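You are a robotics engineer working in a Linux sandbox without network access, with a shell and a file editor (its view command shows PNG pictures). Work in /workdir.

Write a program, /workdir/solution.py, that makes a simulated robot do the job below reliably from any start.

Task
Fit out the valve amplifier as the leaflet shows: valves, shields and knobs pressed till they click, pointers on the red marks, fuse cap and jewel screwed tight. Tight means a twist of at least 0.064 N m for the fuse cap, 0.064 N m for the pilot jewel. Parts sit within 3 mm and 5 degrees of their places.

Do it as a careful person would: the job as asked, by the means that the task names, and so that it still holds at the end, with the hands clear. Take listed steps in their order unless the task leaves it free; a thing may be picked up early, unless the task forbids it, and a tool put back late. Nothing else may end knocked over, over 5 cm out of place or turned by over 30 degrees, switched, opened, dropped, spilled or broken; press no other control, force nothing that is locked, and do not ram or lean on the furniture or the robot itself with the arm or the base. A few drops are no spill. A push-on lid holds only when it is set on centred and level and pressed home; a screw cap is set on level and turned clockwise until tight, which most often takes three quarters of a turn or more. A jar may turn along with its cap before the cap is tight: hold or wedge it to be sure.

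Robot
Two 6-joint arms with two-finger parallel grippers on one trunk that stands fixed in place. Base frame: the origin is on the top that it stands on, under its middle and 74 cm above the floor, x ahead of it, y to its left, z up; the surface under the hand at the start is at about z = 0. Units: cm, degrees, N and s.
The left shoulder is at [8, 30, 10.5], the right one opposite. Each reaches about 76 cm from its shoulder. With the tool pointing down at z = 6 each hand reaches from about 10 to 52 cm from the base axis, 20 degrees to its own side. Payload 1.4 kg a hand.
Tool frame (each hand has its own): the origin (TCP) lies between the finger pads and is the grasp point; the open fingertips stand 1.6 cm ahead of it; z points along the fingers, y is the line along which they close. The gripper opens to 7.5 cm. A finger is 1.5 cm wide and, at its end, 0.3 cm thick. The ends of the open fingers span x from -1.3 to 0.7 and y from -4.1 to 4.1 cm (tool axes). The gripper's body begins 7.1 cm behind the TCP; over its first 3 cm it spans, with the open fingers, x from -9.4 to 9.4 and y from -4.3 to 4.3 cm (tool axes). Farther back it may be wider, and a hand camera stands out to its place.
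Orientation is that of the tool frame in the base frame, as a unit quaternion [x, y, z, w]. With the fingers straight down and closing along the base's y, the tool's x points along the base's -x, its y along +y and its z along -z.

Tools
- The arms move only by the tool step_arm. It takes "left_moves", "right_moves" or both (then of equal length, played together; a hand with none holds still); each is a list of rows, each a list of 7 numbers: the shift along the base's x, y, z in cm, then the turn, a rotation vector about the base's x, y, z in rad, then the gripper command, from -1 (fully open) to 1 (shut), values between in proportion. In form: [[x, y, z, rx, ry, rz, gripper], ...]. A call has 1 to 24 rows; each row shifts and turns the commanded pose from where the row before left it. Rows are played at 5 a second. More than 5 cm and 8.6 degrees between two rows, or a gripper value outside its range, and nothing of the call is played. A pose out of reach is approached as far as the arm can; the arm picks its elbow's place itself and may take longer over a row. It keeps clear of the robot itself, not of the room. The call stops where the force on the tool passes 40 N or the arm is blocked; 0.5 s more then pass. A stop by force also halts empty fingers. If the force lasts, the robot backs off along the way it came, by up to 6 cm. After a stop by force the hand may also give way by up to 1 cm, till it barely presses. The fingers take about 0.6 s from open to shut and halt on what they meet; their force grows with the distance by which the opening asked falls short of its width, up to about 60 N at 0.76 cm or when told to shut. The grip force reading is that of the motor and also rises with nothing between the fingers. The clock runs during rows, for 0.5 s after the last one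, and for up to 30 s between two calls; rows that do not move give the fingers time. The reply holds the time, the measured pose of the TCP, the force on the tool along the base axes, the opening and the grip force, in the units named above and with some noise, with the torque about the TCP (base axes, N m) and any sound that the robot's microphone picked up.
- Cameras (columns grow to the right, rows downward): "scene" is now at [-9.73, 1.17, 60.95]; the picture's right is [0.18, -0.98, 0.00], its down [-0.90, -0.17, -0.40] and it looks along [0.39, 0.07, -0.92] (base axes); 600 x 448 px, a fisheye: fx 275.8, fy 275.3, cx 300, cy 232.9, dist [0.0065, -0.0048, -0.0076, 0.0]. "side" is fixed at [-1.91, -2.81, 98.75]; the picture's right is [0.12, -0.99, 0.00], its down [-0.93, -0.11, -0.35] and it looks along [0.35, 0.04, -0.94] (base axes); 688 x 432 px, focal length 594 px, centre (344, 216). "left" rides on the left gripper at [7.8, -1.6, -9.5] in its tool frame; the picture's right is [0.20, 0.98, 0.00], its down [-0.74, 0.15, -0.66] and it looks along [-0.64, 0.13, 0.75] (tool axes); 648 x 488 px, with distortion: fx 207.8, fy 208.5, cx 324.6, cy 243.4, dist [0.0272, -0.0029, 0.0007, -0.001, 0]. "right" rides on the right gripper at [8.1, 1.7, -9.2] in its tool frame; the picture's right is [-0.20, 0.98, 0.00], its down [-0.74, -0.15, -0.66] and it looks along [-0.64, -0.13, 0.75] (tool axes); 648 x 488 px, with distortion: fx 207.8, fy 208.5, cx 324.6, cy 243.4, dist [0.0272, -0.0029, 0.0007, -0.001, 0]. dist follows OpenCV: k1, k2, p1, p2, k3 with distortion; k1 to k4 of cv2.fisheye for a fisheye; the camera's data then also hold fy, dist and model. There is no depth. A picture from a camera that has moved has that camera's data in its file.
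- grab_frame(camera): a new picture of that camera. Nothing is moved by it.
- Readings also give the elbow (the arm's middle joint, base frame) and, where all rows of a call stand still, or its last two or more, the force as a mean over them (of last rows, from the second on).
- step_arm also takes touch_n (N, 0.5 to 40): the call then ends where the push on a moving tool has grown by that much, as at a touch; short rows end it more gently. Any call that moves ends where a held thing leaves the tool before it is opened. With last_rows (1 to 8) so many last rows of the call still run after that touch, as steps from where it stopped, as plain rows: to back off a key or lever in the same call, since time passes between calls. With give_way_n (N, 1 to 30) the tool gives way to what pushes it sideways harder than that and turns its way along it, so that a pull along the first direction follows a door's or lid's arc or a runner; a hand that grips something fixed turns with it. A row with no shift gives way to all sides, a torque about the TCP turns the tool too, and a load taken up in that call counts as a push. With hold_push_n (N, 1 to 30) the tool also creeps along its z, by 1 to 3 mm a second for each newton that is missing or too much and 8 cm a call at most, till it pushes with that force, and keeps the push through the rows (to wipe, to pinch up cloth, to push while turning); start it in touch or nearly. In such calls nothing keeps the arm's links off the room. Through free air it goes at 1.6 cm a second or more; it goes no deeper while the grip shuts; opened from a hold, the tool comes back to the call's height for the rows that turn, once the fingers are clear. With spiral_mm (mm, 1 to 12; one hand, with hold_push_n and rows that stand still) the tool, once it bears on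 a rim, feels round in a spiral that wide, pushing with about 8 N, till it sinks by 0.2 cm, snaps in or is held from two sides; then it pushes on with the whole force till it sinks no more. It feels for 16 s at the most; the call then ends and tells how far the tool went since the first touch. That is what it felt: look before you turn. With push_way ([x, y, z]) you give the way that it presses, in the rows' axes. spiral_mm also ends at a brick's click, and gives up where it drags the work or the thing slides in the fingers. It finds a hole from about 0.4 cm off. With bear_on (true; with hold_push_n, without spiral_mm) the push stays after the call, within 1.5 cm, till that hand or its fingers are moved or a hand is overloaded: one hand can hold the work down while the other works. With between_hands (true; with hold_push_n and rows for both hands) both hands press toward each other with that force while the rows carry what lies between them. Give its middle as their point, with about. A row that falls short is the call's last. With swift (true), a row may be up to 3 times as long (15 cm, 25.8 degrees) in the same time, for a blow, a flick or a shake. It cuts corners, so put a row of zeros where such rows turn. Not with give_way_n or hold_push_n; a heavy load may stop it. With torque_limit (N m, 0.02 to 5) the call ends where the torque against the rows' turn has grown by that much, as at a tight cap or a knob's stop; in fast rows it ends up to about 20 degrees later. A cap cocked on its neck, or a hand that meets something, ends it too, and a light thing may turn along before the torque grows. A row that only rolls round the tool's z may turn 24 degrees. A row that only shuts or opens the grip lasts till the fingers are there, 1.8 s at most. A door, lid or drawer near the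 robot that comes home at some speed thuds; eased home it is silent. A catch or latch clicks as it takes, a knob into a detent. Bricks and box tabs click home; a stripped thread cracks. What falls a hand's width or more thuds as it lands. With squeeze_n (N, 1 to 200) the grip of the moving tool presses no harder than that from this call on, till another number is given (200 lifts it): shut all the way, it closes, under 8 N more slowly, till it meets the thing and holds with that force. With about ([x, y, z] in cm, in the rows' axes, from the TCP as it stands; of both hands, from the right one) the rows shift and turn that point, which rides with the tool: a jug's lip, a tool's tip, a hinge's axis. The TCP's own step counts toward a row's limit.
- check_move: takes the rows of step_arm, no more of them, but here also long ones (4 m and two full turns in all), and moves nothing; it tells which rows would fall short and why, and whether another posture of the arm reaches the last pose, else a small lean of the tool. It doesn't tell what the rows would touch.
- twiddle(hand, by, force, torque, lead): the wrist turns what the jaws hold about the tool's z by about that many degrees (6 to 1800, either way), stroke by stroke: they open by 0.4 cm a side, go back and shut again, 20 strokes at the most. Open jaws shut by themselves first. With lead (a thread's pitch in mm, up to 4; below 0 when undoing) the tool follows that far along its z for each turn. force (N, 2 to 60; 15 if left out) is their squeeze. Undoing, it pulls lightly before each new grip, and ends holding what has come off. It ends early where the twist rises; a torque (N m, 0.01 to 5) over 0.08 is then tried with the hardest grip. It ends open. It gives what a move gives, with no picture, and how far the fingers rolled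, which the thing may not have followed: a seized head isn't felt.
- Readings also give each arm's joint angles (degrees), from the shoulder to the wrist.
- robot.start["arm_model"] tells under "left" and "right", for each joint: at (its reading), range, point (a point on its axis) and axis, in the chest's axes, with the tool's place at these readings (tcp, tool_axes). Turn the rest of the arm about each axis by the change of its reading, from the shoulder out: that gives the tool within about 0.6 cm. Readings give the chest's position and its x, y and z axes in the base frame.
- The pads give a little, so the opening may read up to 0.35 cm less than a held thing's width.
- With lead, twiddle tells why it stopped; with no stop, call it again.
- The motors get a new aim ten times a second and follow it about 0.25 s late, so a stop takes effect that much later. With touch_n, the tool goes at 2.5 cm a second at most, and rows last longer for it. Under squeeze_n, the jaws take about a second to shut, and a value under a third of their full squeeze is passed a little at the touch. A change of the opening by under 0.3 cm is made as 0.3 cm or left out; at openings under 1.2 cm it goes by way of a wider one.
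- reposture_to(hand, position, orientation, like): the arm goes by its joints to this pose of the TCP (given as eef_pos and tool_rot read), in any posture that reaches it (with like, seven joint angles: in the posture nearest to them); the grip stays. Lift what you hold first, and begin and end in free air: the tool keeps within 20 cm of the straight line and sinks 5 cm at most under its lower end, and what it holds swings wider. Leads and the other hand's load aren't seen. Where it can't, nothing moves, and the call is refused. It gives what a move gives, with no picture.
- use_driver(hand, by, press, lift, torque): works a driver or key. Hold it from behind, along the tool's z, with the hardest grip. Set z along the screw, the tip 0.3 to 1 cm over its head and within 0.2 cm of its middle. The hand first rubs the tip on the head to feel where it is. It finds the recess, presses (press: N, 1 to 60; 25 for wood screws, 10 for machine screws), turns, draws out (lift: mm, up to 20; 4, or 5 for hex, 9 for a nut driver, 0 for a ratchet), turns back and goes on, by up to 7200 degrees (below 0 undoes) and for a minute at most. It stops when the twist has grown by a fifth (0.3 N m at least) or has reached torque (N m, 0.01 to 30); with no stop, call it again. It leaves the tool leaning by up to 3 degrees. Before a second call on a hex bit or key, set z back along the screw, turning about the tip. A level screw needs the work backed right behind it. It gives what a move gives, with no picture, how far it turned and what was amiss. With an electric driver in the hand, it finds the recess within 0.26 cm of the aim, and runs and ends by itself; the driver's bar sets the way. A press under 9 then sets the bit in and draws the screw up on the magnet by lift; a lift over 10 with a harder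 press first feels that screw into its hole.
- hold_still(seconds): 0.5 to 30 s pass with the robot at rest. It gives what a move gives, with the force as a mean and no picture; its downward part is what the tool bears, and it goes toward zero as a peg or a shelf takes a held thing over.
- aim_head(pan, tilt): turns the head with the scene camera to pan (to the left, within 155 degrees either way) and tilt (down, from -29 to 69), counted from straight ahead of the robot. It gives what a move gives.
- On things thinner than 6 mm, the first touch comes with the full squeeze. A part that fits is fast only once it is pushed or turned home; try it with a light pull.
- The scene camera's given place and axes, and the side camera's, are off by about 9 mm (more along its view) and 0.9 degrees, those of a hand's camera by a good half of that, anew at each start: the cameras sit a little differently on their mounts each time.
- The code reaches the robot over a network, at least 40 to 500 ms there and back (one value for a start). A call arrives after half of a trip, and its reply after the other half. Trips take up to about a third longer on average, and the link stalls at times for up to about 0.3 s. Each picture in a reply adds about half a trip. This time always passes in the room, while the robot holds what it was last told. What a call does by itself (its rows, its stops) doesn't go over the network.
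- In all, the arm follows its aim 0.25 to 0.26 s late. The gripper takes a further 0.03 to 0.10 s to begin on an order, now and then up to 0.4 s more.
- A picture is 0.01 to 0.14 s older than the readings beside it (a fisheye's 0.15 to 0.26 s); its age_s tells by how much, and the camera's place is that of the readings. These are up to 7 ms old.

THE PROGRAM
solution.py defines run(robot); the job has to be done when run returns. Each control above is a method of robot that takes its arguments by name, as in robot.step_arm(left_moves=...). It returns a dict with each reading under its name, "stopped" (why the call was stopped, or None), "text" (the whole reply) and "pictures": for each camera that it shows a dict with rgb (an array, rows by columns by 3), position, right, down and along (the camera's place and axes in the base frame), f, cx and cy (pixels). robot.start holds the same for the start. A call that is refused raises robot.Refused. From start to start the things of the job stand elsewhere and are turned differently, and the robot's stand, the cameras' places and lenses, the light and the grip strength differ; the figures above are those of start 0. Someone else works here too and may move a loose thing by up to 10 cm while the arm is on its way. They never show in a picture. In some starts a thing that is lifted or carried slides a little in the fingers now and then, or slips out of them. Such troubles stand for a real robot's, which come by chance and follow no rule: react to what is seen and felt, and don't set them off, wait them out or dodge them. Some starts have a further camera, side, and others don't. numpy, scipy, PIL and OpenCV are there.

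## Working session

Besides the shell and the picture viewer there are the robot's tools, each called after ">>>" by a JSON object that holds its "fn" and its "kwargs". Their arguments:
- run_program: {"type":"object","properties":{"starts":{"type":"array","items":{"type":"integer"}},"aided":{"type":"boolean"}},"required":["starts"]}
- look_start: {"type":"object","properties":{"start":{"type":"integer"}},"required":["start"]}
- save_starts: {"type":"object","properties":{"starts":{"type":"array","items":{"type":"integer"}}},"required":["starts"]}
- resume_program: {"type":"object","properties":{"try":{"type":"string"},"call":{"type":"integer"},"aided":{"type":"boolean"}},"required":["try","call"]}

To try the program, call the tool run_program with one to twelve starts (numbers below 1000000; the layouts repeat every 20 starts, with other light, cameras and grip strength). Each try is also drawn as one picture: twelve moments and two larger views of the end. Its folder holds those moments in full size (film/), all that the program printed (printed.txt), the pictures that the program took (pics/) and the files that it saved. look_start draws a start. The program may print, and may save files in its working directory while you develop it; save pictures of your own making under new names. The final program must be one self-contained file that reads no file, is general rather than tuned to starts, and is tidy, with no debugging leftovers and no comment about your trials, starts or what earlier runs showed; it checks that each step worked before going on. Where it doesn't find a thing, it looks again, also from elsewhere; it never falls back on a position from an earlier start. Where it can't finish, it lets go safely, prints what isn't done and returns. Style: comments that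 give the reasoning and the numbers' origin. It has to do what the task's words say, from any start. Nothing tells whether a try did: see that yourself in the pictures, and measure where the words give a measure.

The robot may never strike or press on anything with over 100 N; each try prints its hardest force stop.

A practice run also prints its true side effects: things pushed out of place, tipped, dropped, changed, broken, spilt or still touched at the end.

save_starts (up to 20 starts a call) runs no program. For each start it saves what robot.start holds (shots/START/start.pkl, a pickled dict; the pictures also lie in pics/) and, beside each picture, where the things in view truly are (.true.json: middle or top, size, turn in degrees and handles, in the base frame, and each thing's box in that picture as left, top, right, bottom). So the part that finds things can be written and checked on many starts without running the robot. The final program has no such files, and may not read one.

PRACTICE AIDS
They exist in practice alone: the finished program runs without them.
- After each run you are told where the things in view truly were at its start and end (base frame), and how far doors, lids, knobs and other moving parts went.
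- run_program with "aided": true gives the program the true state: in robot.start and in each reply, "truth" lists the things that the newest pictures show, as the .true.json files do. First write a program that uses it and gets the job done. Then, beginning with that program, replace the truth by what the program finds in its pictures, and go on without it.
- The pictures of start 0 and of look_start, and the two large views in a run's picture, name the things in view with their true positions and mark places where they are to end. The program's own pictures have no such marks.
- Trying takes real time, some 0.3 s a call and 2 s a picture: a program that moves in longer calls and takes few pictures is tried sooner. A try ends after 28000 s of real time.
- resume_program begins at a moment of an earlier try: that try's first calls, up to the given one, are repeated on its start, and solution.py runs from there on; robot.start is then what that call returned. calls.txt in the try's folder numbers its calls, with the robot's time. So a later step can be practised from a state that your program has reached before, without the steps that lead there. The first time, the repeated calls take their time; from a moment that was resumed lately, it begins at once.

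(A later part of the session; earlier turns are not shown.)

>>> {"fn": "run_program", "kwargs": {"starts": [20,21,22,23,24,25,26,27,28,29,30,31], "aided": true}}

```text
start 20: the program ran to its end; ended at 1393 s after 783 calls; force stops 0; side effects: none; picture: runs/014_start20/film.png
truly, at the start (base frame, cm): amplifier chassis middle [33.3, 2.1, 6.4], turned -91.0 degrees; mains fuse middle [35.8, 33.1, 2.7], turned -91.0 degrees; rectifier valve middle [35.7, 26.6, 5.6], turned -91.0 degrees; power valve middle [42.3, 33.0, 6.3], turned -91.0 degrees; power valve middle [42.2, 26.5, 6.3], turned -91.0 degrees; preamp valve middle [41.9, -21.5, 3.8], turned -91.0 degrees; preamp valve middle [41.8, -26.5, 3.8], turned -91.0 degrees; preamp valve middle [41.7, -31.5, 3.8], turned -91.0 degrees; valve shield middle [34.4, -19.4, 4.0], turned -91.0 degrees; valve shield middle [34.3, -25.6, 4.0], turned -91.0 degrees; valve shield middle [34.2, -31.8, 4.0], turned -91.0 degrees; fuse cap middle [28.1, 32.2, 2.5], turned -91.0 degrees; pilot jewel middle [28.0, 25.7, 2.1], turned -91.0 degrees; pointer knob middle [27.4, -18.8, 2.2], turned -56.0 degrees; pointer knob middle [27.3, -25.3, 2.2], turned -141.0 degrees; pointer knob middle [27.3, -31.3, 2.2], turned -76.0 degrees
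truly, at the end (base frame, cm): amplifier chassis middle [33.3, 2.1, 6.4], turned -91.0 degrees; rectifier valve middle [38.2, 7.8, 10.5], turned -150.0 degrees; power valve middle [38.0, -3.8, 11.2], turned -174.0 degrees; power valve middle [38.1, 2.0, 11.2], turned -146.0 degrees; preamp valve middle [33.0, 7.9, 9.3], turned -70.0 degrees; preamp valve middle [32.9, 2.1, 9.3], turned -97.0 degrees; preamp valve middle [32.8, -3.7, 9.3], turned -73.0 degrees; valve shield middle [33.0, 7.9, 9.4], turned -86.0 degrees; valve shield middle [32.9, 2.1, 9.4], turned -90.0 degrees; valve shield middle [32.8, -3.7, 9.4], turned -62.0 degrees; fuse cap middle [31.3, 14.4, 8.8], turned -127.0 degrees; pilot jewel middle [30.9, -10.0, 7.8], turned -158.0 degrees; pointer knob middle [28.3, 8.0, 7.9], turned -91.0 degrees; pointer knob middle [28.2, 2.2, 7.9], turned -91.0 degrees; pointer knob middle [28.1, -3.6, 7.9], turned -92.0 degrees; amplifier job board middle [34.8, 2.1, 1.5], turned -91.0 degrees
Setback: the preamp valve doesn't click.
All parts are fitted.

start 21: the program ran to its end; ended at 1550 s after 878 calls; force stops 0; side effects: none; picture: runs/014_start21/film.png
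truly, at the start (base frame, cm): amplifier chassis middle [32.6, 1.5, 6.4], turned -89.0 degrees; mains fuse middle [33.8, 32.6, 2.7], turned -89.0 degrees; rectifier valve middle [34.0, 26.1, 5.6], turned -89.0 degrees; power valve middle [40.3, 32.7, 6.3], turned -89.0 degrees; power valve middle [40.5, 26.2, 6.3], turned -89.0 degrees; preamp valve middle [42.2, -21.7, 3.8], turned -89.0 degrees; preamp valve middle [42.4, -26.7, 3.8], turned -89.0 degrees; preamp valve middle [42.5, -31.7, 3.8], turned -89.0 degrees; valve shield middle [34.7, -19.9, 4.0], turned -89.0 degrees; valve shield middle [34.8, -26.1, 4.0], turned -89.0 degrees; valve shield middle [35.0, -32.3, 4.0], turned -89.0 degrees; fuse cap middle [26.2, 31.4, 2.5], turned -89.0 degrees; pilot jewel middle [26.3, 24.9, 2.1], turned -89.0 degrees; pointer knob middle [27.7, -19.7, 2.2], turned -54.0 degrees; pointer knob middle [27.8, -26.2, 2.2], turned -139.0 degrees; pointer knob middle [28.0, -32.1, 2.2], turned -74.0 degrees
truly, at the end (base frame, cm): amplifier chassis middle [32.6, 1.5, 6.4], turned -89.0 degrees; rectifier valve middle [37.3, 7.4, 10.5], turned -147.0 degrees; power valve middle [37.6, -4.1, 11.2], turned -163.0 degrees; power valve middle [37.4, 1.6, 11.2], turned -145.0 degrees; preamp valve middle [32.1, 7.3, 9.3], turned -77.0 degrees; preamp valve middle [32.2, 1.5, 9.3], turned -95.0 degrees; preamp valve middle [32.4, -4.3, 9.3], turned -72.0 degrees; valve shield middle [32.1, 7.3, 9.4], turned -91.0 degrees; valve shield middle [32.2, 1.5, 9.4], turned -76.0 degrees; valve shield middle [32.4, -4.3, 9.4], turned -60.0 degrees; fuse cap middle [30.1, 13.7, 8.8], turned -62.0 degrees; pilot jewel middle [30.7, -10.7, 7.8], turned -123.0 degrees; pointer knob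 middle [27.4, 7.2, 7.9], turned -89.0 degrees; pointer knob middle [27.6, 1.4, 7.9], turned -89.0 degrees; pointer knob middle [27.7, -4.4, 7.9], turned -89.0 degrees; amplifier job board middle [34.1, 1.6, 1.5], turned -89.0 degrees
Setback: the preamp valve doesn't click.
All parts are fitted.

start 22: the program ran to its end; ended at 1298 s after 723 calls; force stops 0; side effects: none; picture: runs/014_start22/film.png
truly, at the start (base frame, cm): amplifier chassis middle [33.0, 1.6, 6.4], turned -90.0 degrees; mains fuse middle [35.1, 32.6, 2.7], turned -90.0 degrees; rectifier valve middle [35.1, 26.1, 5.6], turned -90.0 degrees; power valve middle [41.6, 32.6, 6.3], turned -90.0 degrees; power valve middle [41.6, 26.1, 6.3], turned -90.0 degrees; preamp valve middle [41.9, -21.9, 3.8], turned -90.0 degrees; preamp valve middle [41.9, -26.9, 3.8], turned -90.0 degrees; preamp valve middle [41.8, -31.9, 3.8], turned -90.0 degrees; valve shield middle [34.4, -19.9, 4.0], turned -90.0 degrees; valve shield middle [34.4, -26.1, 4.0], turned -90.0 degrees; valve shield middle [34.3, -32.3, 4.0], turned -90.0 degrees; fuse cap middle [27.4, 31.6, 2.5], turned -90.0 degrees; pilot jewel middle [27.4, 25.1, 2.1], turned -90.0 degrees; pointer knob middle [27.4, -19.4, 2.2], turned -55.0 degrees; pointer knob middle [27.3, -25.9, 2.2], turned -140.0 degrees; pointer knob middle [27.4, -31.9, 2.2], turned -75.0 degrees
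truly, at the end (base frame, cm): amplifier chassis middle [33.0, 1.6, 6.4], turned -90.0 degrees; rectifier valve middle [37.8, 7.4, 10.5], turned -158.0 degrees; power valve middle [37.8, -4.2, 11.2], turned -172.0 degrees; power valve middle [37.8, 1.6, 11.2], turned -146.0 degrees; preamp valve middle [32.6, 7.4, 9.3], turned -68.0 degrees; preamp valve middle [32.6, 1.6, 9.3], turned -86.0 degrees; preamp valve middle [32.5, -4.2, 9.3], turned -72.0 degrees; valve shield middle [32.6, 7.4, 9.4], turned -86.0 degrees; valve shield middle [32.6, 1.6, 9.4], turned -81.0 degrees; valve shield middle [32.6, -4.2, 9.4], turned -50.0 degrees; fuse cap middle [30.8, 13.8, 8.8], turned -123.0 degrees; pilot jewel middle [30.7, -10.6, 7.8], turned -152.0 degrees; pointer knob middle [27.9, 7.4, 7.9], turned -91.0 degrees; pointer knob middle [27.9, 1.6, 7.9], turned -90.0 degrees; pointer knob middle [27.9, -4.2, 7.9], turned -91.0 degrees; amplifier job board middle [34.5, 1.6, 1.5], turned -90.0 degrees
All parts are fitted.

start 23: the program ran to its end; ended at 1444 s after 777 calls; force stops 1, the hardest at 40 N; side effects: none; picture: runs/014_start23/film.png
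truly, at the start (base frame, cm): amplifier chassis middle [32.5, 2.0, 6.4], turned -90.0 degrees; mains fuse middle [34.5, 33.0, 2.7], turned -90.0 degrees; rectifier valve middle [34.5, 26.5, 5.6], turned -90.0 degrees; power valve middle [41.0, 33.0, 6.3], turned -90.0 degrees; power valve middle [41.0, 26.5, 6.3], turned -90.0 degrees; preamp valve middle [41.5, -21.5, 3.8], turned -90.0 degrees; preamp valve middle [41.5, -26.5, 3.8], turned -90.0 degrees; preamp valve middle [41.5, -31.5, 3.8], turned -90.0 degrees; valve shield middle [34.0, -19.5, 4.0], turned -90.0 degrees; valve shield middle [34.0, -25.7, 4.0], turned -90.0 degrees; valve shield middle [34.0, -31.9, 4.0], turned -90.0 degrees; fuse cap middle [26.8, 32.0, 2.5], turned -90.0 degrees; pilot jewel middle [26.8, 25.5, 2.1], turned -90.0 degrees; pointer knob middle [27.0, -19.1, 2.2], turned -55.0 degrees; pointer knob middle [26.9, -25.6, 2.2], turned -140.0 degrees; pointer knob middle [27.0, -31.5, 2.2], turned -75.0 degrees
truly, at the end (base frame, cm): amplifier chassis middle [32.5, 2.0, 6.4], turned -90.0 degrees; rectifier valve middle [37.3, 7.8, 10.5], turned -160.0 degrees; power valve middle [37.3, -3.8, 11.2], turned -174.0 degrees; power valve middle [37.3, 2.0, 11.2], turned -137.0 degrees; preamp valve middle [32.1, 7.8, 9.3], turned -77.0 degrees; preamp valve middle [32.1, 2.0, 9.3], turned -75.0 degrees; valve shield middle [32.1, 7.8, 9.4], turned -86.0 degrees; valve shield middle [32.1, 2.0, 9.4], turned -88.0 degrees; valve shield middle [32.1, -3.8, 9.4], turned -58.0 degrees; fuse cap middle [30.3, 14.2, 8.8], turned -94.0 degrees; pilot jewel middle [30.3, -10.2, 7.8], turned -125.0 degrees; pointer knob middle [27.4, 7.8, 7.9], turned -90.0 degrees; pointer knob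 middle [27.4, 2.0, 7.9], turned -90.0 degrees; pointer knob middle [27.4, -3.8, 7.9], turned -90.0 degrees; amplifier job board middle [34.0, 2.0, 1.5], turned -90.0 degrees; amplifier leaflet middle [60.8, 4.3, 13.3], turned -85.0 degrees
All parts are fitted.

start 24: the program ran to its end; ended at 1362 s after 719 calls; force stops 0; side effects: none; picture: runs/014_start24/film.png
truly, at the start (base frame, cm): amplifier chassis middle [32.5, 2.0, 6.4], turned -90.0 degrees; mains fuse middle [34.5, 33.0, 2.7], turned -90.0 degrees; rectifier valve middle [34.5, 26.5, 5.6], turned -90.0 degrees; power valve middle [41.0, 33.0, 6.3], turned -90.0 degrees; power valve middle [41.0, 26.5, 6.3], turned -90.0 degrees; preamp valve middle [41.5, -21.5, 3.8], turned -90.0 degrees; preamp valve middle [41.5, -26.5, 3.8], turned -90.0 degrees; preamp valve middle [41.5, -31.5, 3.8], turned -90.0 degrees; valve shield middle [34.0, -19.5, 4.0], turned -90.0 degrees; valve shield middle [34.0, -25.7, 4.0], turned -90.0 degrees; valve shield middle [34.0, -31.9, 4.0], turned -90.0 degrees; fuse cap middle [26.8, 32.0, 2.5], turned -90.0 degrees; pilot jewel middle [26.8, 25.5, 2.1], turned -90.0 degrees; pointer knob middle [27.0, -19.1, 2.2], turned -55.0 degrees; pointer knob middle [26.9, -25.6, 2.2], turned -140.0 degrees; pointer knob middle [27.0, -31.5, 2.2], turned -75.0 degrees
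truly, at the end (base frame, cm): amplifier chassis middle [32.5, 2.0, 6.4], turned -90.0 degrees; rectifier valve middle [37.3, 7.8, 10.5], turned -150.0 degrees; power valve middle [37.3, -3.8, 11.2], turned -174.0 degrees; power valve middle [37.3, 2.0, 11.2], turned -136.0 degrees; preamp valve middle [32.1, 7.8, 9.3], turned -70.0 degrees; preamp valve middle [32.1, 2.0, 9.3], turned -86.0 degrees; preamp valve middle [32.1, -3.8, 9.3], turned -81.0 degrees; valve shield middle [32.1, 7.8, 9.4], turned -87.0 degrees; valve shield middle [32.1, 2.0, 9.4], turned -90.0 degrees; valve shield middle [32.1, -3.8, 9.4], turned -59.0 degrees; fuse cap middle [30.3, 14.2, 8.8], turned -105.0 degrees; pilot jewel middle [30.3, -10.2, 7.8], turned -125.0 degrees; pointer knob middle [27.4, 7.8, 7.9], turned -90.0 degrees; pointer knob middle [27.4, 2.0, 7.9], turned -90.0 degrees; pointer knob middle [27.4, -3.8, 7.9], turned -91.0 degrees; amplifier job board middle [34.0, 2.0, 1.5], turned -90.0 degrees
All parts are fitted.

start 25: the program crashed; ended at 1348 s after 767 calls; force stops 0; side effects: none; picture: runs/014_start25/film.png
truly, at the start (base frame, cm): amplifier chassis middle [27.5, -2.6, 6.4], turned -91.0 degrees; mains fuse middle [30.2, 28.3, 2.7], turned -91.0 degrees; rectifier valve middle [30.1, 21.8, 5.6], turned -91.0 degrees; power valve middle [36.7, 28.1, 6.3], turned -91.0 degrees; power valve middle [36.6, 21.6, 6.3], turned -91.0 degrees; preamp valve middle [35.9, -26.4, 3.8], turned -91.0 degrees; preamp valve middle [35.8, -31.4, 3.8], turned -91.0 degrees; preamp valve middle [35.6, -36.4, 3.8], turned -91.0 degrees; valve shield middle [28.4, -24.2, 4.0], turned -91.0 degrees; valve shield middle [28.3, -30.4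, 4.0], turned -91.0 degrees; valve shield middle [28.1, -36.6, 4.0], turned -91.0 degrees; fuse cap middle [22.5, 27.5, 2.5], turned -91.0 degrees; pilot jewel middle [22.3, 21.0, 2.1], turned -91.0 degrees; pointer knob middle [21.4, -23.6, 2.2], turned -56.0 degrees; pointer knob middle [21.2, -30.1, 2.2], turned -141.0 degrees; pointer knob middle [21.2, -36.0, 2.2], turned -76.0 degrees
truly, at the end (base frame, cm): amplifier chassis middle [27.5, -2.6, 6.4], turned -91.0 degrees; rectifier valve middle [32.4, 3.0, 10.5], turned -159.0 degrees; power valve middle [32.2, -8.6, 11.2], turned -164.0 degrees; power valve middle [32.3, -2.8, 11.2], turned -147.0 degrees; preamp valve middle [27.3, 3.2, 9.3], turned -81.0 degrees; preamp valve middle [27.1, -2.6, 9.3], turned -74.0 degrees; preamp valve middle [27.0, -8.4, 9.3], turned -72.0 degrees; valve shield middle [27.2, 3.2, 9.4], turned -97.0 degrees; valve shield middle [27.1, -2.6, 9.4], turned -46.0 degrees; valve shield middle [27.0, -8.4, 9.4], turned -15.0 degrees; fuse cap middle [25.6, 9.6, 8.8], turned -170.0 degrees; pilot jewel middle [25.0, -14.8, 7.8], turned -99.0 degrees; pointer knob middle [21.5, -23.6, 2.2], turned -56.0 degrees; pointer knob middle [22.4, -2.5, 7.9], turned -91.0 degrees; pointer knob middle [22.6, 3.3, 7.9], turned -92.0 degrees; amplifier job board middle [29.0, -2.7, 1.5], turned -91.0 degrees
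Traceback (most recent call last):
  File "solution.py", line 1782, in run
    try: _run(robot)
         ~~~~^^^^^^^
  File "solution.py", line 1655, in run
    job.work()
    ~~~~~~~~^^
  File "solution.py", line 1637, in work
    self.insist(self.fit, kind, seat)
    ~~~~~~~~~~~^^^^^^^^^^^^^^^^^^^^^^
  File "solution.py", line 1626, in insist
    return action(*arguments)
  File "solution.py", line 1706, in <lambda>
    old=getattr(cls,name);setattr(cls,name,lambda self,*a,**k:f(old,self,*a,**k))
                                                              ~^^^^^^^^^^^^^^^^^
  File "solution.py", line 1758, in _
    P('==',kind.name,seat,'call',D.n,'cpu %.0f'%time.process_time());return old(self,kind,seat)
                                                                            ~~~^^^^^^^^^^^^^^^^
  File "solution.py", line 1595, in fit
    hand, heading = self.fetch(kind, seat)
                    ~~~~~~~~~~^^^^^^^^^^^^
  File "solution.py", line 1585, in fetch
    hand = next((hand for hand in self.hands if hand.part), None) or self.take(kind, seat)
                                                                     ~~~~~~~~~^^^^^^^^^^^^
  File "solution.py", line 1417, in take
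    self.survey(self.hands[part.frame[1, 3] < 0])  # what bars the way may not be there
                ~~~~~~~~~~^^^^^^^^^^^^^^^^^^^^^^
TypeError: list indices must be integers or slices, not numpy.bool

start 26: the program ran to its end; ended at 1703 s after 840 calls; force stops 0; side effects: none; picture: runs/014_start26/film.png
truly, at the start (base frame, cm): amplifier chassis middle [32.5, 2.0, 6.4], turned -90.0 degrees; mains fuse middle [34.5, 33.0, 2.7], turned -90.0 degrees; rectifier valve middle [34.5, 26.5, 5.6], turned -90.0 degrees; power valve middle [41.0, 33.0, 6.3], turned -90.0 degrees; power valve middle [41.0, 26.5, 6.3], turned -90.0 degrees; preamp valve middle [41.5, -21.5, 3.8], turned -90.0 degrees; preamp valve middle [41.5, -26.5, 3.8], turned -90.0 degrees; preamp valve middle [41.5, -31.5, 3.8], turned -90.0 degrees; valve shield middle [34.0, -19.5, 4.0], turned -90.0 degrees; valve shield middle [34.0, -25.7, 4.0], turned -90.0 degrees; valve shield middle [34.0, -31.9, 4.0], turned -90.0 degrees; fuse cap middle [26.8, 32.0, 2.5], turned -90.0 degrees; pilot jewel middle [26.8, 25.5, 2.1], turned -90.0 degrees; pointer knob middle [27.0, -19.1, 2.2], turned -55.0 degrees; pointer knob middle [26.9, -25.6, 2.2], turned -140.0 degrees; pointer knob middle [27.0, -31.5, 2.2], turned -75.0 degrees
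truly, at the end (base frame, cm): amplifier chassis middle [32.5, 2.0, 6.4], turned -90.0 degrees; rectifier valve middle [37.3, 7.8, 10.5], turned -138.0 degrees; power valve middle [37.3, -3.8, 11.2], turned -172.0 degrees; power valve middle [37.3, 2.0, 11.2], turned -145.0 degrees; preamp valve middle [32.1, 7.8, 9.3], turned -69.0 degrees; preamp valve middle [32.2, 2.0, 9.3], turned -65.0 degrees; preamp valve middle [32.1, -3.8, 9.3], turned -114.0 degrees; valve shield middle [32.1, 7.8, 9.4], turned -93.0 degrees; valve shield middle [32.1, 2.0, 9.4], turned -60.0 degrees; valve shield middle [32.1, -3.8, 9.4], turned -59.0 degrees; fuse cap middle [30.3, 14.2, 8.8], turned -115.0 degrees; pilot jewel middle [30.3, -10.2, 7.8], turned -152.0 degrees; pointer knob middle [27.5, 7.8, 7.9], turned -90.0 degrees; pointer knob middle [27.5, 2.0, 7.9], turned -90.0 degrees; pointer knob middle [27.5, -3.8, 7.9], turned -90.0 degrees; amplifier job board middle [34.0, 2.0, 1.5], turned -90.0 degrees
All parts are fitted.

start 27: the program ran to its end; ended at 1471 s after 792 calls; force stops 0; side effects: none; picture: runs/014_start27/film.png
truly, at the start (base frame, cm): amplifier chassis middle [28.2, 1.7, 6.4], turned -92.0 degrees; mains fuse middle [31.2, 32.7, 2.7], turned -92.0 degrees; rectifier valve middle [31.0, 26.2, 5.6], turned -92.0 degrees; power valve middle [37.7, 32.4, 6.3], turned -92.0 degrees; power valve middle [37.5, 25.9, 6.3], turned -92.0 degrees; preamp valve middle [36.4, -22.0, 3.8], turned -92.0 degrees; preamp valve middle [36.2, -27.0, 3.8], turned -92.0 degrees; preamp valve middle [36.1, -32.0, 3.8], turned -92.0 degrees; valve shield middle [29.0, -19.8, 4.0], turned -92.0 degrees; valve shield middle [28.8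, -26.0, 4.0], turned -92.0 degrees; valve shield middle [28.6, -32.2, 4.0], turned -92.0 degrees; fuse cap middle [23.5, 31.9, 2.5], turned -92.0 degrees; pilot jewel middle [23.3, 25.4, 2.1], turned -92.0 degrees; pointer knob middle [22.0, -19.1, 2.2], turned -57.0 degrees; pointer knob middle [21.7, -25.6, 2.2], turned -142.0 degrees; pointer knob middle [21.6, -31.6, 2.2], turned -77.0 degrees
truly, at the end (base frame, cm): amplifier chassis middle [28.2, 1.7, 6.4], turned -92.0 degrees; rectifier valve middle [33.2, 7.4, 10.5], turned -154.0 degrees; power valve middle [32.8, -4.2, 11.2], turned -170.0 degrees; power valve middle [33.0, 1.6, 11.2], turned -141.0 degrees; preamp valve middle [28.0, 7.5, 9.3], turned -77.0 degrees; preamp valve middle [27.8, 1.8, 9.3], turned -92.0 degrees; preamp valve middle [27.6, -4.1, 9.3], turned -76.0 degrees; valve shield middle [28.0, 7.5, 9.4], turned -96.0 degrees; valve shield middle [27.8, 1.7, 9.4], turned -86.0 degrees; valve shield middle [27.6, -4.1, 9.4], turned -65.0 degrees; fuse cap middle [26.4, 14.0, 8.8], turned -53.0 degrees; pilot jewel middle [25.6, -10.4, 7.8], turned -111.0 degrees; pointer knob middle [23.1, 1.9, 7.9], turned -92.0 degrees; pointer knob middle [23.3, 7.7, 7.9], turned -92.0 degrees; pointer knob middle [22.9, -3.9, 7.9], turned -91.0 degrees; amplifier job board middle [29.7, 1.7, 1.5], turned -92.0 degrees
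All parts are fitted.

start 28: the program ran to its end; ended at 1572 s after 888 calls; force stops 0; side effects: none; picture: runs/014_start28/film.png
truly, at the start (base frame, cm): amplifier chassis middle [27.5, -3.0, 6.4], turned -90.0 degrees; rectifier valve middle [29.5, 21.5, 5.6], turned -90.0 degrees; power valve middle [36.0, 28.0, 6.3], turned -90.0 degrees; power valve middle [36.0, 21.5, 6.3], turned -90.0 degrees; preamp valve middle [36.5, -26.5, 3.8], turned -90.0 degrees; preamp valve middle [36.5, -31.5, 3.8], turned -90.0 degrees; preamp valve middle [36.5, -36.5, 3.8], turned -90.0 degrees; valve shield middle [29.0, -24.5, 4.0], turned -90.0 degrees; valve shield middle [29.0, -30.7, 4.0], turned -90.0 degrees; valve shield middle [29.0, -36.9, 4.0], turned -90.0 degrees; fuse cap middle [21.8, 27.0, 2.5], turned -90.0 degrees; pilot jewel middle [21.8, 20.5, 2.1], turned -90.0 degrees; pointer knob middle [22.0, -24.1, 2.2], turned -55.0 degrees; pointer knob middle [21.9, -30.6, 2.2], turned -140.0 degrees; pointer knob middle [22.0, -36.5, 2.2], turned -75.0 degrees; amplifier leaflet middle [54.7, -1.8, 13.3], turned -87.0 degrees
truly, at the end (base frame, cm): amplifier chassis middle [27.5, -3.0, 6.4], turned -90.0 degrees; rectifier valve middle [32.3, 2.8, 10.5], turned -136.0 degrees; power valve middle [32.3, -8.8, 11.2], turned -162.0 degrees; power valve middle [32.3, -3.0, 11.2], turned -156.0 degrees; preamp valve middle [27.1, 2.8, 9.3], turned -73.0 degrees; preamp valve middle [27.2, -3.0, 9.3], turned -76.0 degrees; valve shield middle [27.1, 2.8, 9.4], turned -87.0 degrees; valve shield middle [27.1, -3.0, 9.4], turned -67.0 degrees; valve shield middle [27.1, -8.8, 9.4], turned -51.0 degrees; fuse cap middle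 [25.3, 9.2, 8.8], turned -102.0 degrees; pilot jewel middle [25.3, -15.2, 7.8], turned -93.0 degrees; pointer knob middle [22.5, -3.0, 7.9], turned -89.0 degrees; pointer knob middle [22.5, 2.8, 7.9], turned -90.0 degrees; pointer knob middle [22.5, -8.8, 7.9], turned -90.0 degrees; amplifier job board middle [29.0, -3.0, 1.5], turned -90.0 degrees; amplifier leaflet middle [54.7, -1.8, 13.3], turned -87.0 degrees
Setback: the preamp valve doesn't click.
All parts are fitted.

start 29: the program ran to its end; ended at 1290 s after 732 calls; force stops 0; side effects: none; picture: runs/014_start29/film.png
truly, at the start (base frame, cm): amplifier chassis middle [32.5, 7.0, 6.4], turned -90.0 degrees; mains fuse middle [34.5, 38.0, 2.7], turned -90.0 degrees; rectifier valve middle [34.5, 31.5, 5.6], turned -90.0 degrees; power valve middle [41.0, 38.0, 6.3], turned -90.0 degrees; power valve middle [41.0, 31.5, 6.3], turned -90.0 degrees; preamp valve middle [41.5, -16.5, 3.8], turned -90.0 degrees; preamp valve middle [41.5, -21.5, 3.8], turned -90.0 degrees; preamp valve middle [41.5, -26.5, 3.8], turned -90.0 degrees; valve shield middle [34.0, -14.5, 4.0], turned -90.0 degrees; valve shield middle [34.0, -20.7, 4.0], turned -90.0 degrees; valve shield middle [34.0, -26.9, 4.0], turned -90.0 degrees; fuse cap middle [26.8, 37.0, 2.5], turned -90.0 degrees; pilot jewel middle [26.8, 30.5, 2.1], turned -90.0 degrees; pointer knob middle [27.0, -14.1, 2.2], turned -55.0 degrees; pointer knob middle [26.9, -20.6, 2.2], turned -140.0 degrees; pointer knob middle [27.0, -26.5, 2.2], turned -75.0 degrees
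truly, at the end (base frame, cm): amplifier chassis middle [32.5, 7.0, 6.4], turned -90.0 degrees; rectifier valve middle [37.3, 12.8, 10.5], turned -154.0 degrees; power valve middle [37.3, 1.2, 11.2], turned 122.0 degrees; power valve middle [37.3, 7.0, 11.2], turned -151.0 degrees; preamp valve middle [32.1, 12.8, 9.3], turned -82.0 degrees; preamp valve middle [32.1, 7.0, 9.3], turned -88.0 degrees; preamp valve middle [32.2, 1.2, 9.3], turned -86.0 degrees; valve shield middle [32.1, 12.8, 9.4], turned -81.0 degrees; valve shield middle [32.1, 7.0, 9.4], turned -86.0 degrees; valve shield middle [32.1, 1.2, 9.4], turned -66.0 degrees; fuse cap middle [30.3, 19.2, 8.8], turned -120.0 degrees; pilot jewel middle [30.3, -5.2, 7.8], turned -128.0 degrees; pointer knob middle [27.4, 12.8, 7.9], turned -90.0 degrees; pointer knob middle [27.4, 7.0, 7.9], turned -90.0 degrees; pointer knob middle [27.4, 1.2, 7.9], turned -91.0 degrees; amplifier job board middle [34.0, 7.0, 1.5], turned -90.0 degrees
All parts are fitted.

start 30: the program crashed; ended at 686 s after 407 calls; force stops 1, the hardest at 40 N; side effects: none; picture: runs/014_start30/film.png
truly, at the start (base frame, cm): amplifier chassis middle [32.5, -3.0, 6.4], turned -90.0 degrees; mains fuse middle [34.5, 28.0, 2.7], turned -90.0 degrees; rectifier valve middle [34.5, 21.5, 5.6], turned -90.0 degrees; power valve middle [41.0, 28.0, 6.3], turned -90.0 degrees; power valve middle [41.0, 21.5, 6.3], turned -90.0 degrees; preamp valve middle [41.5, -26.5, 3.8], turned -90.0 degrees; preamp valve middle [41.5, -31.5, 3.8], turned -90.0 degrees; preamp valve middle [41.5, -36.5, 3.8], turned -90.0 degrees; valve shield middle [34.0, -24.5, 4.0], turned -90.0 degrees; valve shield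 middle [34.0, -30.7, 4.0], turned -90.0 degrees; valve shield middle [34.0, -36.9, 4.0], turned -90.0 degrees; fuse cap middle [26.8, 27.0, 2.5], turned -90.0 degrees; pilot jewel middle [26.8, 20.5, 2.1], turned -90.0 degrees; pointer knob middle [27.0, -24.1, 2.2], turned -55.0 degrees; pointer knob middle [26.9, -30.6, 2.2], turned -140.0 degrees; pointer knob middle [27.0, -36.5, 2.2], turned -75.0 degrees
truly, at the end (base frame, cm): amplifier chassis middle [32.5, -3.0, 6.4], turned -90.0 degrees; mains fuse middle [34.5, 28.0, 2.7], turned -90.0 degrees; rectifier valve middle [37.3, 2.8, 10.5], turned -143.0 degrees; power valve middle [37.3, -8.8, 11.2], turned -143.0 degrees; power valve middle [37.3, -3.0, 11.2], turned -142.0 degrees; preamp valve middle [32.1, 2.8, 9.3], turned -65.0 degrees; preamp valve middle [32.1, -3.0, 9.3], turned -72.0 degrees; preamp valve middle [32.1, -8.8, 9.3], turned -71.0 degrees; valve shield middle [32.1, 2.8, 9.4], turned -90.0 degrees; valve shield middle [36.4, -26.4, 2.6], turned -28.0 degrees; valve shield middle [32.1, -3.0, 9.4], turned -61.0 degrees; fuse cap middle [26.8, 27.0, 2.5], turned -90.0 degrees; pilot jewel middle [26.8, 20.5, 2.1], turned -90.0 degrees; pointer knob middle [27.0, -24.1, 2.2], turned -55.0 degrees; pointer knob middle [27.0, -30.6, 2.2], turned -140.0 degrees; pointer knob middle [27.0, -36.5, 2.2], turned -75.0 degrees
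Setback: the left arm can't reach [ 4.9 -5.9  7.8].
Traceback (most recent call last):
  File "solution.py", line 1782, in run
    try: _run(robot)
         ~~~~^^^^^^^
  File "solution.py", line 1655, in run
    job.work()
    ~~~~~~~~^^
  File "solution.py", line 1637, in work
    self.insist(self.fit, kind, seat)
    ~~~~~~~~~~~^^^^^^^^^^^^^^^^^^^^^^
  File "solution.py", line 1626, in insist
    return action(*arguments)
  File "solution.py", line 1706, in <lambda>
    old=getattr(cls,name);setattr(cls,name,lambda self,*a,**k:f(old,self,*a,**k))
                                                              ~^^^^^^^^^^^^^^^^^
  File "solution.py", line 1758, in _
    P('==',kind.name,seat,'call',D.n,'cpu %.0f'%time.process_time());return old(self,kind,seat)
                                                                            ~~~^^^^^^^^^^^^^^^^
  File "solution.py", line 1595, in fit
    hand, heading = self.fetch(kind, seat)
                    ~~~~~~~~~~^^^^^^^^^^^^
  File "solution.py", line 1585, in fetch
    hand = next((hand for hand in self.hands if hand.part), None) or self.take(kind, seat)
                                                                     ~~~~~~~~~^^^^^^^^^^^^
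  File "solution.py", line 1417, in take
    self.survey(self.hands[part.frame[1, 3] < 0])  # what bars the way may not be there
                ~~~~~~~~~~^^^^^^^^^^^^^^^^^^^^^^
TypeError: list indices must be integers or slices, not numpy.bool

start 31: the program ran to its end; ended at 1400 s after 726 calls; force stops 1, the hardest at 40 N; side effects: none; picture: runs/014_start31/film.png
truly, at the start (base frame, cm): amplifier chassis middle [33.3, 1.5, 6.4], turned -89.0 degrees; mains fuse middle [34.8, 32.6, 2.7], turned -89.0 degrees; rectifier valve middle [34.9, 26.1, 5.6], turned -89.0 degrees; power valve middle [41.3, 32.7, 6.3], turned -89.0 degrees; power valve middle [41.4, 26.2, 6.3], turned -89.0 degrees; preamp valve middle [42.7, -21.8, 3.8], turned -89.0 degrees; preamp valve middle [42.8, -26.8, 3.8], turned -89.0 degrees; preamp valve middle [42.9, -31.8, 3.8], turned -89.0 degrees; valve shield middle [35.2, -19.9, 4.0], turned -89.0 degrees; valve shield middle [35.3, -26.1, 4.0], turned -89.0 degrees; valve shield middle [35.4, -32.3, 4.0], turned -89.0 degrees; fuse cap middle [27.1, 31.4, 2.5], turned -89.0 degrees; pilot jewel middle [27.2, 24.9, 2.1], turned -89.0 degrees; pointer knob middle [28.2, -19.6, 2.2], turned -54.0 degrees; pointer knob middle [28.2, -26.1, 2.2], turned -139.0 degrees; pointer knob middle [28.4, -32.1, 2.2], turned -74.0 degrees
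truly, at the end (base frame, cm): amplifier chassis middle [33.3, 1.5, 6.4], turned -89.0 degrees; rectifier valve middle [38.0, 7.4, 10.5], turned -146.0 degrees; power valve middle [38.2, -4.2, 11.2], turned -170.0 degrees; power valve middle [38.1, 1.6, 11.2], turned -144.0 degrees; preamp valve middle [32.8, 7.3, 9.3], turned -76.0 degrees; preamp valve middle [32.9, 1.5, 9.3], turned -73.0 degrees; preamp valve middle [33.0, -4.3, 9.3], turned -68.0 degrees; valve shield middle [32.8, 7.3, 9.4], turned -84.0 degrees; valve shield middle [32.9, 1.5, 9.4], turned -76.0 degrees; valve shield middle [33.0, -4.3, 9.4], turned -47.0 degrees; fuse cap middle [30.9, 13.7, 8.8], turned -123.0 degrees; pilot jewel middle [31.3, -10.7, 7.8], turned -152.0 degrees; pointer knob middle [28.1, 7.2, 7.9], turned -89.0 degrees; pointer knob middle [28.3, 1.4, 7.9], turned -89.0 degrees; pointer knob middle [28.4, -4.4, 7.9], turned -89.0 degrees; amplifier job board middle [34.8, 1.5, 1.5], turned -89.0 degrees
All parts are fitted.
```

```bash
cd /workdir
grep -E "PRINT|mz|after|END|has left" runs/014_start*/out.txt | cut -c11-200
```

```text
tart20/out.txt:  409 PRINT Setback: the preamp valve doesn't click.
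tart20/out.txt:  995    mz [ 0.1   0.09  0.11  0.05  0.04  0.12  0.05  0.06  0.09  0.06  0.08 -0.09 -0.01  0.01]
tart20/out.txt:  995    after (array([-2.21, 12.26,  0.93]), np.float64(-36.02695034861361), 0)
tart20/out.txt: 1234    mz [ 0.1   0.06  0.1   0.13  0.14  0.13  0.1   0.11  0.13  0.11  0.12 -0.09 -0.04 -0.01]
tart20/out.txt: 1234    after (array([ -2.19, -12.14,   0.33]), np.float64(-67.02695034861361), 0)
tart20/out.txt: 1393 PRINT All parts are fitted.
tart20/out.txt: 1393 END 783 cpu 123
tart21/out.txt:  459 PRINT Setback: the preamp valve doesn't click.
tart21/out.txt: 1100    mz [ 0.05  0.09  0.08  0.05  0.05  0.05  0.07  0.06  0.09  0.08  0.1   0.17 -0.08 -0.01 -0.03]
tart21/out.txt: 1100    after (array([-2.18, 12.26,  0.93]), np.float64(26.484952519561006), 0)
tart21/out.txt: 1350    mz [ 0.13  0.13  0.09  0.09  0.13  0.08  0.14  0.07  0.06  0.14  0.1   0.12 -0.07  0.02  0.01]
tart21/out.txt: 1350    after (array([ -2.22, -12.15,   0.33]), np.float64(-34.515047480438994), 0)
tart21/out.txt: 1550 PRINT All parts are fitted.
tart21/out.txt: 1550 END 878 cpu 145
tart22/out.txt:  901    mz [ 0.1   0.03  0.11  0.06  0.05  0.06  0.03  0.08  0.1   0.08  0.1   0.16 -0.06  0.02 -0.03]
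tart22/out.txt:  901    after (array([-2.25, 12.19,  0.93]), np.float64(-32.75616354565659), 0)
tart22/out.txt: 1109    mz [ 0.08  0.07  0.13  0.09  0.1   0.13  0.11  0.1   0.09  0.04  0.06 -0.1   0.   -0.02]
tart22/out.txt: 1109    after (array([ -2.25, -12.21,   0.33]), np.float64(-61.75616354565659), 0)
tart22/out.txt: 1298 PRINT All parts are fitted.
tart22/out.txt: 1298 END 723 cpu 113
tart23/out.txt:  207    ! 109 step_arm ['heard: snap', 'stopped in row 2 (left hand): the force on the tool passed its limit at 40 N (the readings are from after the stop); the commanded pos
tart23/out.txt:  972    mz [ 0.07  0.12  0.09  0.09  0.13  0.01  0.1   0.06  0.14  0.06  0.06 -0.02 -0.03 -0.03]
tart23/out.txt:  972    after (array([-2.2 , 12.2 ,  0.93]), np.float64(-4.0), 0)
tart23/out.txt: 1235    mz [ 0.09  0.11  0.09  0.13  0.06  0.07  0.11  0.1   0.11  0.11  0.12 -0.08 -0.05  0.  ]
tart23/out.txt: 1235    after (array([ -2.2 , -12.2 ,   0.33]), np.float64(-35.0), 0)
tart23/out.txt: 1444 PRINT All parts are fitted.
tart23/out.txt: 1444 END 777 cpu 118
tart24/out.txt:  945    mz [ 0.09  0.11  0.1   0.11  0.04  0.05  0.04  0.08  0.08  0.09  0.01  0.15 -0.06  0.01  0.04]
tart24/out.txt:  945    after (array([-2.2 , 12.2 ,  0.93]), np.float64(-15.0), 0)
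tart24/out.txt: 1159    mz [ 0.11  0.12  0.12  0.1   0.12  0.14  0.1   0.12  0.09  0.09  0.15 -0.08  0.   -0.02]
tart24/out.txt: 1159    after (array([ -2.2 , -12.2 ,   0.33]), np.float64(-35.0), 0)
tart24/out.txt: 1362 PRINT All parts are fitted.
tart24/out.txt: 1362 END 719 cpu 113
tart25/out.txt:  968    mz [ 0.08  0.11  0.09  0.12  0.11  0.09  0.06  0.05  0.08  0.08  0.08  0.16 -0.12 -0.11  0.11]
tart25/out.txt:  968    after (array([-2.21, 12.15,  0.93]), np.float64(-78.51956270631989), 0)
tart25/out.txt: 1173    mz [ 0.1   0.1   0.    0.08  0.1   0.09  0.06  0.09  0.07  0.09  0.08 -0.06  0.02 -0.03]
tart25/out.txt: 1173    after (array([ -2.18, -12.26,   0.33]), np.float64(-7.519562706319874), 0)
tart25/out.txt: 1348 END 767 cpu 129
tart26/out.txt:  446   has left 219 valve shield [  1.48 -27.89  -5.4 ] [ -2.   -31.7   -5.44]
tart26/out.txt: 1112    mz [ 0.07  0.1   0.06  0.1   0.1   0.09  0.05  0.09  0.05  0.05  0.07  0.16 -0.11 -0.01 -0.05]
tart26/out.txt: 1112    after (array([-2.2 , 12.2 ,  0.93]), np.float64(-25.0), 0)
tart26/out.txt: 1355    mz [ 0.07  0.08  0.1   0.09  0.08  0.07  0.11  0.06  0.08  0.13  0.08 -0.11 -0.03 -0.02]
tart26/out.txt: 1355    after (array([ -2.2 , -12.2 ,   0.33]), np.float64(-62.0), 0)
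tart26/out.txt: 1703 PRINT All parts are fitted.
tart26/out.txt: 1703 END 840 cpu 138
tart27/out.txt: 1000    mz [ 0.09  0.07  0.09  0.11  0.08  0.09  0.07  0.06  0.07  0.08  0.09  0.16 -0.16 -0.03 -0.03]
tart27/out.txt: 1000    after (array([-2.2 , 12.23,  0.93]), np.float64(38.87099610696589), 0)
tart27/out.txt: 1239    mz [ 0.11  0.06  0.1   0.13  0.13  0.08  0.11  0.12  0.12  0.12  0.12  0.17 -0.03  0.   -0.03]
tart27/out.txt: 1239    after (array([ -2.2 , -12.18,   0.33]), np.float64(-19.12900389303411), 0)
tart27/out.txt: 1471 PRINT All parts are fitted.
tart27/out.txt: 1471 END 792 cpu 127
tart28/out.txt:  365 PRINT Setback: the preamp valve doesn't click.
tart28/out.txt: 1114    mz [ 0.02  0.09  0.01  0.07  0.09  0.1   0.06  0.08  0.07  0.08  0.07  0.12 -0.07 -0.03 -0.04]
tart28/out.txt: 1114    after (array([-2.2 , 12.2 ,  0.93]), np.float64(-12.0), 0)
tart28/out.txt: 1379    mz [ 0.04  0.07  0.07  0.08  0.08  0.09  0.08  0.09  0.1   0.1   0.07  0.12 -0.11  0.03  0.02]
tart28/out.txt: 1379    after (array([ -2.2 , -12.2 ,   0.33]), np.float64(-3.0), 0)
tart28/out.txt: 1572 PRINT All parts are fitted.
tart28/out.txt: 1572 END 888 cpu 149
tart29/out.txt:  878    mz [ 0.12  0.11  0.07  0.1   0.09  0.09  0.03  0.1   0.09  0.1   0.11  0.14 -0.04 -0.02 -0.02]
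tart29/out.txt:  878    after (array([-2.2 , 12.2 ,  0.93]), np.float64(-30.0), 0)
tart29/out.txt: 1116    mz [ 0.05  0.11  0.06  0.07  0.07  0.1   0.1   0.07  0.12  0.06  0.09 -0.06  0.    0.03]
tart29/out.txt: 1116    after (array([ -2.2 , -12.2 ,   0.33]), np.float64(-38.0), 0)
tart29/out.txt: 1290 PRINT All parts are fitted.
tart29/out.txt: 1290 END 732 cpu 109
tart30/out.txt:  274 PRINT Setback: the left arm can't reach [ 4.9 -5.9  7.8].
tart30/out.txt:  350   has left 202 valve shield [  1.44 -27.65  -5.4 ] [  3.9  -23.4   -6.84]
tart30/out.txt:  413    ! 236 step_arm ['heard: snap', 'stopped in row 2 (right hand): the force on the tool passed its limit at 40 N (the readings are from after the stop); the commanded po
tart30/out.txt:  686 END 407 cpu 103
tart31/out.txt:  270    ! 141 step_arm ['heard: snap', 'stopped in row 2 (left hand): the force on the tool passed its limit at 40 N (the readings are from after the stop); the commanded pos
tart31/out.txt:  969    mz [ 0.09  0.15  0.13  0.11  0.08  0.1   0.1   0.1   0.1   0.1   0.14  0.17 -0.1  -0.05 -0.03]
tart31/out.txt:  969    after (array([-2.18, 12.24,  0.93]), np.float64(-34.01204626495445), 0)
tart31/out.txt: 1224    mz [ 0.14  0.11  0.09  0.08  0.15  0.1   0.09  0.13  0.06  0.11  0.14  0.12 -0.05  0.    0.06]
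tart31/out.txt: 1224    after (array([ -2.22, -12.16,   0.33]), np.float64(-63.01204626495445), 0)
tart31/out.txt: 1400 PRINT All parts are fitted.
tart31/out.txt: 1400 END 726 cpu 108
```

```bash
cd /workdir && awk '/== valve shield/{c++} c>=1' runs/014_start30/out.txt | grep -v "press \|settle" | cut -c1-260 | head -60
```

```text
  540 == valve shield (-0.4, 5.8) call 319 cpu 82
  540  grasp right 30 10 [  1.44 -21.35  -5.4 ]
  545    sight 321 marks [11] score 0.7 at [  1.44 -21.35  -5.46] moved [ 0.    0.   -0.06] tilt 0.0 yaw -0.0 | err [ 0.04  0.05 -0.01] tilt 0 yaw 1.0
  549    sight 324 marks [8] score 0.68 at [  1.43 -21.37  -5.44] moved [-0.01 -0.02  0.02] tilt 0.0 yaw -0.0 | err [0.03 0.03 0.01] tilt 0 yaw 1.0
  555  grasped True 327 2.88
  572    measure 335 marks [24, 39] score [0.87 0.71 0.   0.   0.  ] at [-0.41  5.85  6.26] moved [-0.   -0.03 -0.03] tilt 0.5 yaw 10.3 | err [-0.01 -0.05  0.  ] tilt 1 yaw 0.0
  578    measure 339 marks [24, 41] score [0.87 0.7  0.   0.   0.  ] at [-0.43  5.8   5.48] moved [-0.01 -0.   -0.  ] tilt 0.5 yaw 9.9 | err [-0.03 -0.    0.03] tilt 0 yaw 0.0
  589    ! 347 step_arm ['heard: snap']
  594    check 352 marks [22, 42] score 0.63 at [-0.4   5.81 -0.01] moved [-0.    0.01 -0.01] tilt 0.0 yaw 0.0 | err [-0.    0.01  0.04] tilt 0 yaw 0.0
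  594 == valve shield (-0.4, 0.0) call 352 cpu 87
  594  grasp right 40 -14 [  1.52 -33.9   -5.4 ]
  602    sight 355 marks [0] score 0.73 at [  1.53 -33.73  -5.43] moved [ 0.01  0.17 -0.03] tilt 0.0 yaw -0.0 | err [0.03 0.17 0.01] tilt 0 yaw 0.0
  607    sight 358 marks [0] score 0.75 at [  1.56 -33.76  -5.47] moved [ 0.02 -0.03 -0.03] tilt 0.0 yaw -0.0 | err [ 0.06  0.14 -0.02] tilt 0 yaw 0.0
  613  grasped True 361 2.84
  627    measure 368 marks [5, 28] score [ 0.88  0.6   0.   -0.2   0.  ] at [-0.57 -0.    6.31] moved [ 0.08 -0.01 -0.16] tilt 1.7 yaw 14.5 | err [ 0.03 -0.   -0.05] tilt 2 yaw 29.0
  635    measure 373 marks [4, 33] score [ 0.87  0.6  -0.1  -0.2  -3.  ] at [-0.52 -0.02  5.59] moved [0.03 0.01 0.01] tilt 0.5 yaw 14.2 | err [-0.02 -0.02 -0.07] tilt 1 yaw 29.0
  640    measure 377 marks [4, 28] score [ 0.81  0.63  0.1  -0.2   0.  ] at [-0.23 -0.2   5.56] moved [ 0.02 -0.01  0.  ] tilt 0.3 yaw 14.0 | err [-0.03  0.    0.  ] tilt 0 yaw 29.0
  648    measure 382 marks [4, 33] score [ 0.77  0.63  0.1  -0.2   0.  ] at [-0.59  0.18  5.55] moved [-0.03 -0.   -0.02] tilt 1.1 yaw 14.6 | err [-0.09 -0.02 -0.  ] tilt 0 yaw 29.0
  655    measure 387 marks [4, 31] score [ 0.86  0.59  0.1  -0.2   0.  ] at [-0.43 -0.02  5.66] moved [-0.    0.    0.01] tilt 0.5 yaw 14.4 | err [ 0.07 -0.02  0.01] tilt 1 yaw 29.0
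  662    ! 391 step_arm ['heard: snap']
  667    check 396 marks [0, 34] score 0.62 at [-0.41  0.   -0.02] moved [-0.01  0.   -0.02] tilt 0.0 yaw 0.0 | err [-0.01  0.    0.02] tilt 0 yaw 29.0
  667 == valve shield (-0.4, -5.8) call 396 cpu 95
  686 survey 407 [11, 0, 0] fuse cap [-5.7 30.1] 0.82; pilot jewel [-5.7 24. ] 0.62; fuse [ 2.  31.1] 0.59; ~pilot jewel [ 2.4 24.6] 0.57; ~pilot jewel [ 9.  31.3] 0.51; ~pilot jewel [ 9.  24.6] 0.50; shield [19.5 40.4] 0.45
  686 Traceback (most recent call last):
  File "solution.py", line 1782, in run
    try: _run(robot)
         ~~~~^^^^^^^
  File "solution.py", line 1655, in run
    job.work()
    ~~~~~~~~^^
  File "solution.py", line 1637, in work
    self.insist(self.fit, kind, seat)
    ~~~~~~~~~~~^^^^^^^^^^^^^^^^^^^^^^
  File "solution.py", line 1626, in insist
    return action(*arguments)
  File "solution.py", line 1706, in <lambda>
    old=getattr(cls,name);setattr(cls,name,lambda self,*a,**k:f(old,self,*a,**k))
                                                              ~^^^^^^^^^^^^^^^^^
  File "solution.py", line 1758, in _
    P('==',kind.name,seat,'call',D.n,'cpu %.0f'%time.process_time());return old(self,kind,seat)
                                                                            ~~~^^^^^^^^^^^^^^^^
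  File "solution.py", line 1595, in fit
    hand, heading = self.fetch(kind, seat)
                    ~~~~~~~~~~^^^^^^^^^^^^
  File "solution.py", line 1585, in fetch
    hand = next((hand for hand in self.hands if hand.part), None) or self.take(kind, seat)
                                                                     ~~~~~~~~~^^^^^^^^^^^^
  File "solution.py", line 1417, in take
    self.survey(self.hands[part.frame[1, 3] < 0])  # what bars the way may not be there
                ~~~~~~~~~~^^^^^^^^^^^^^^^^^^^^^^
TypeError: list indices must be integers or slices, not numpy.bool

  686 END 407 cpu 103
```

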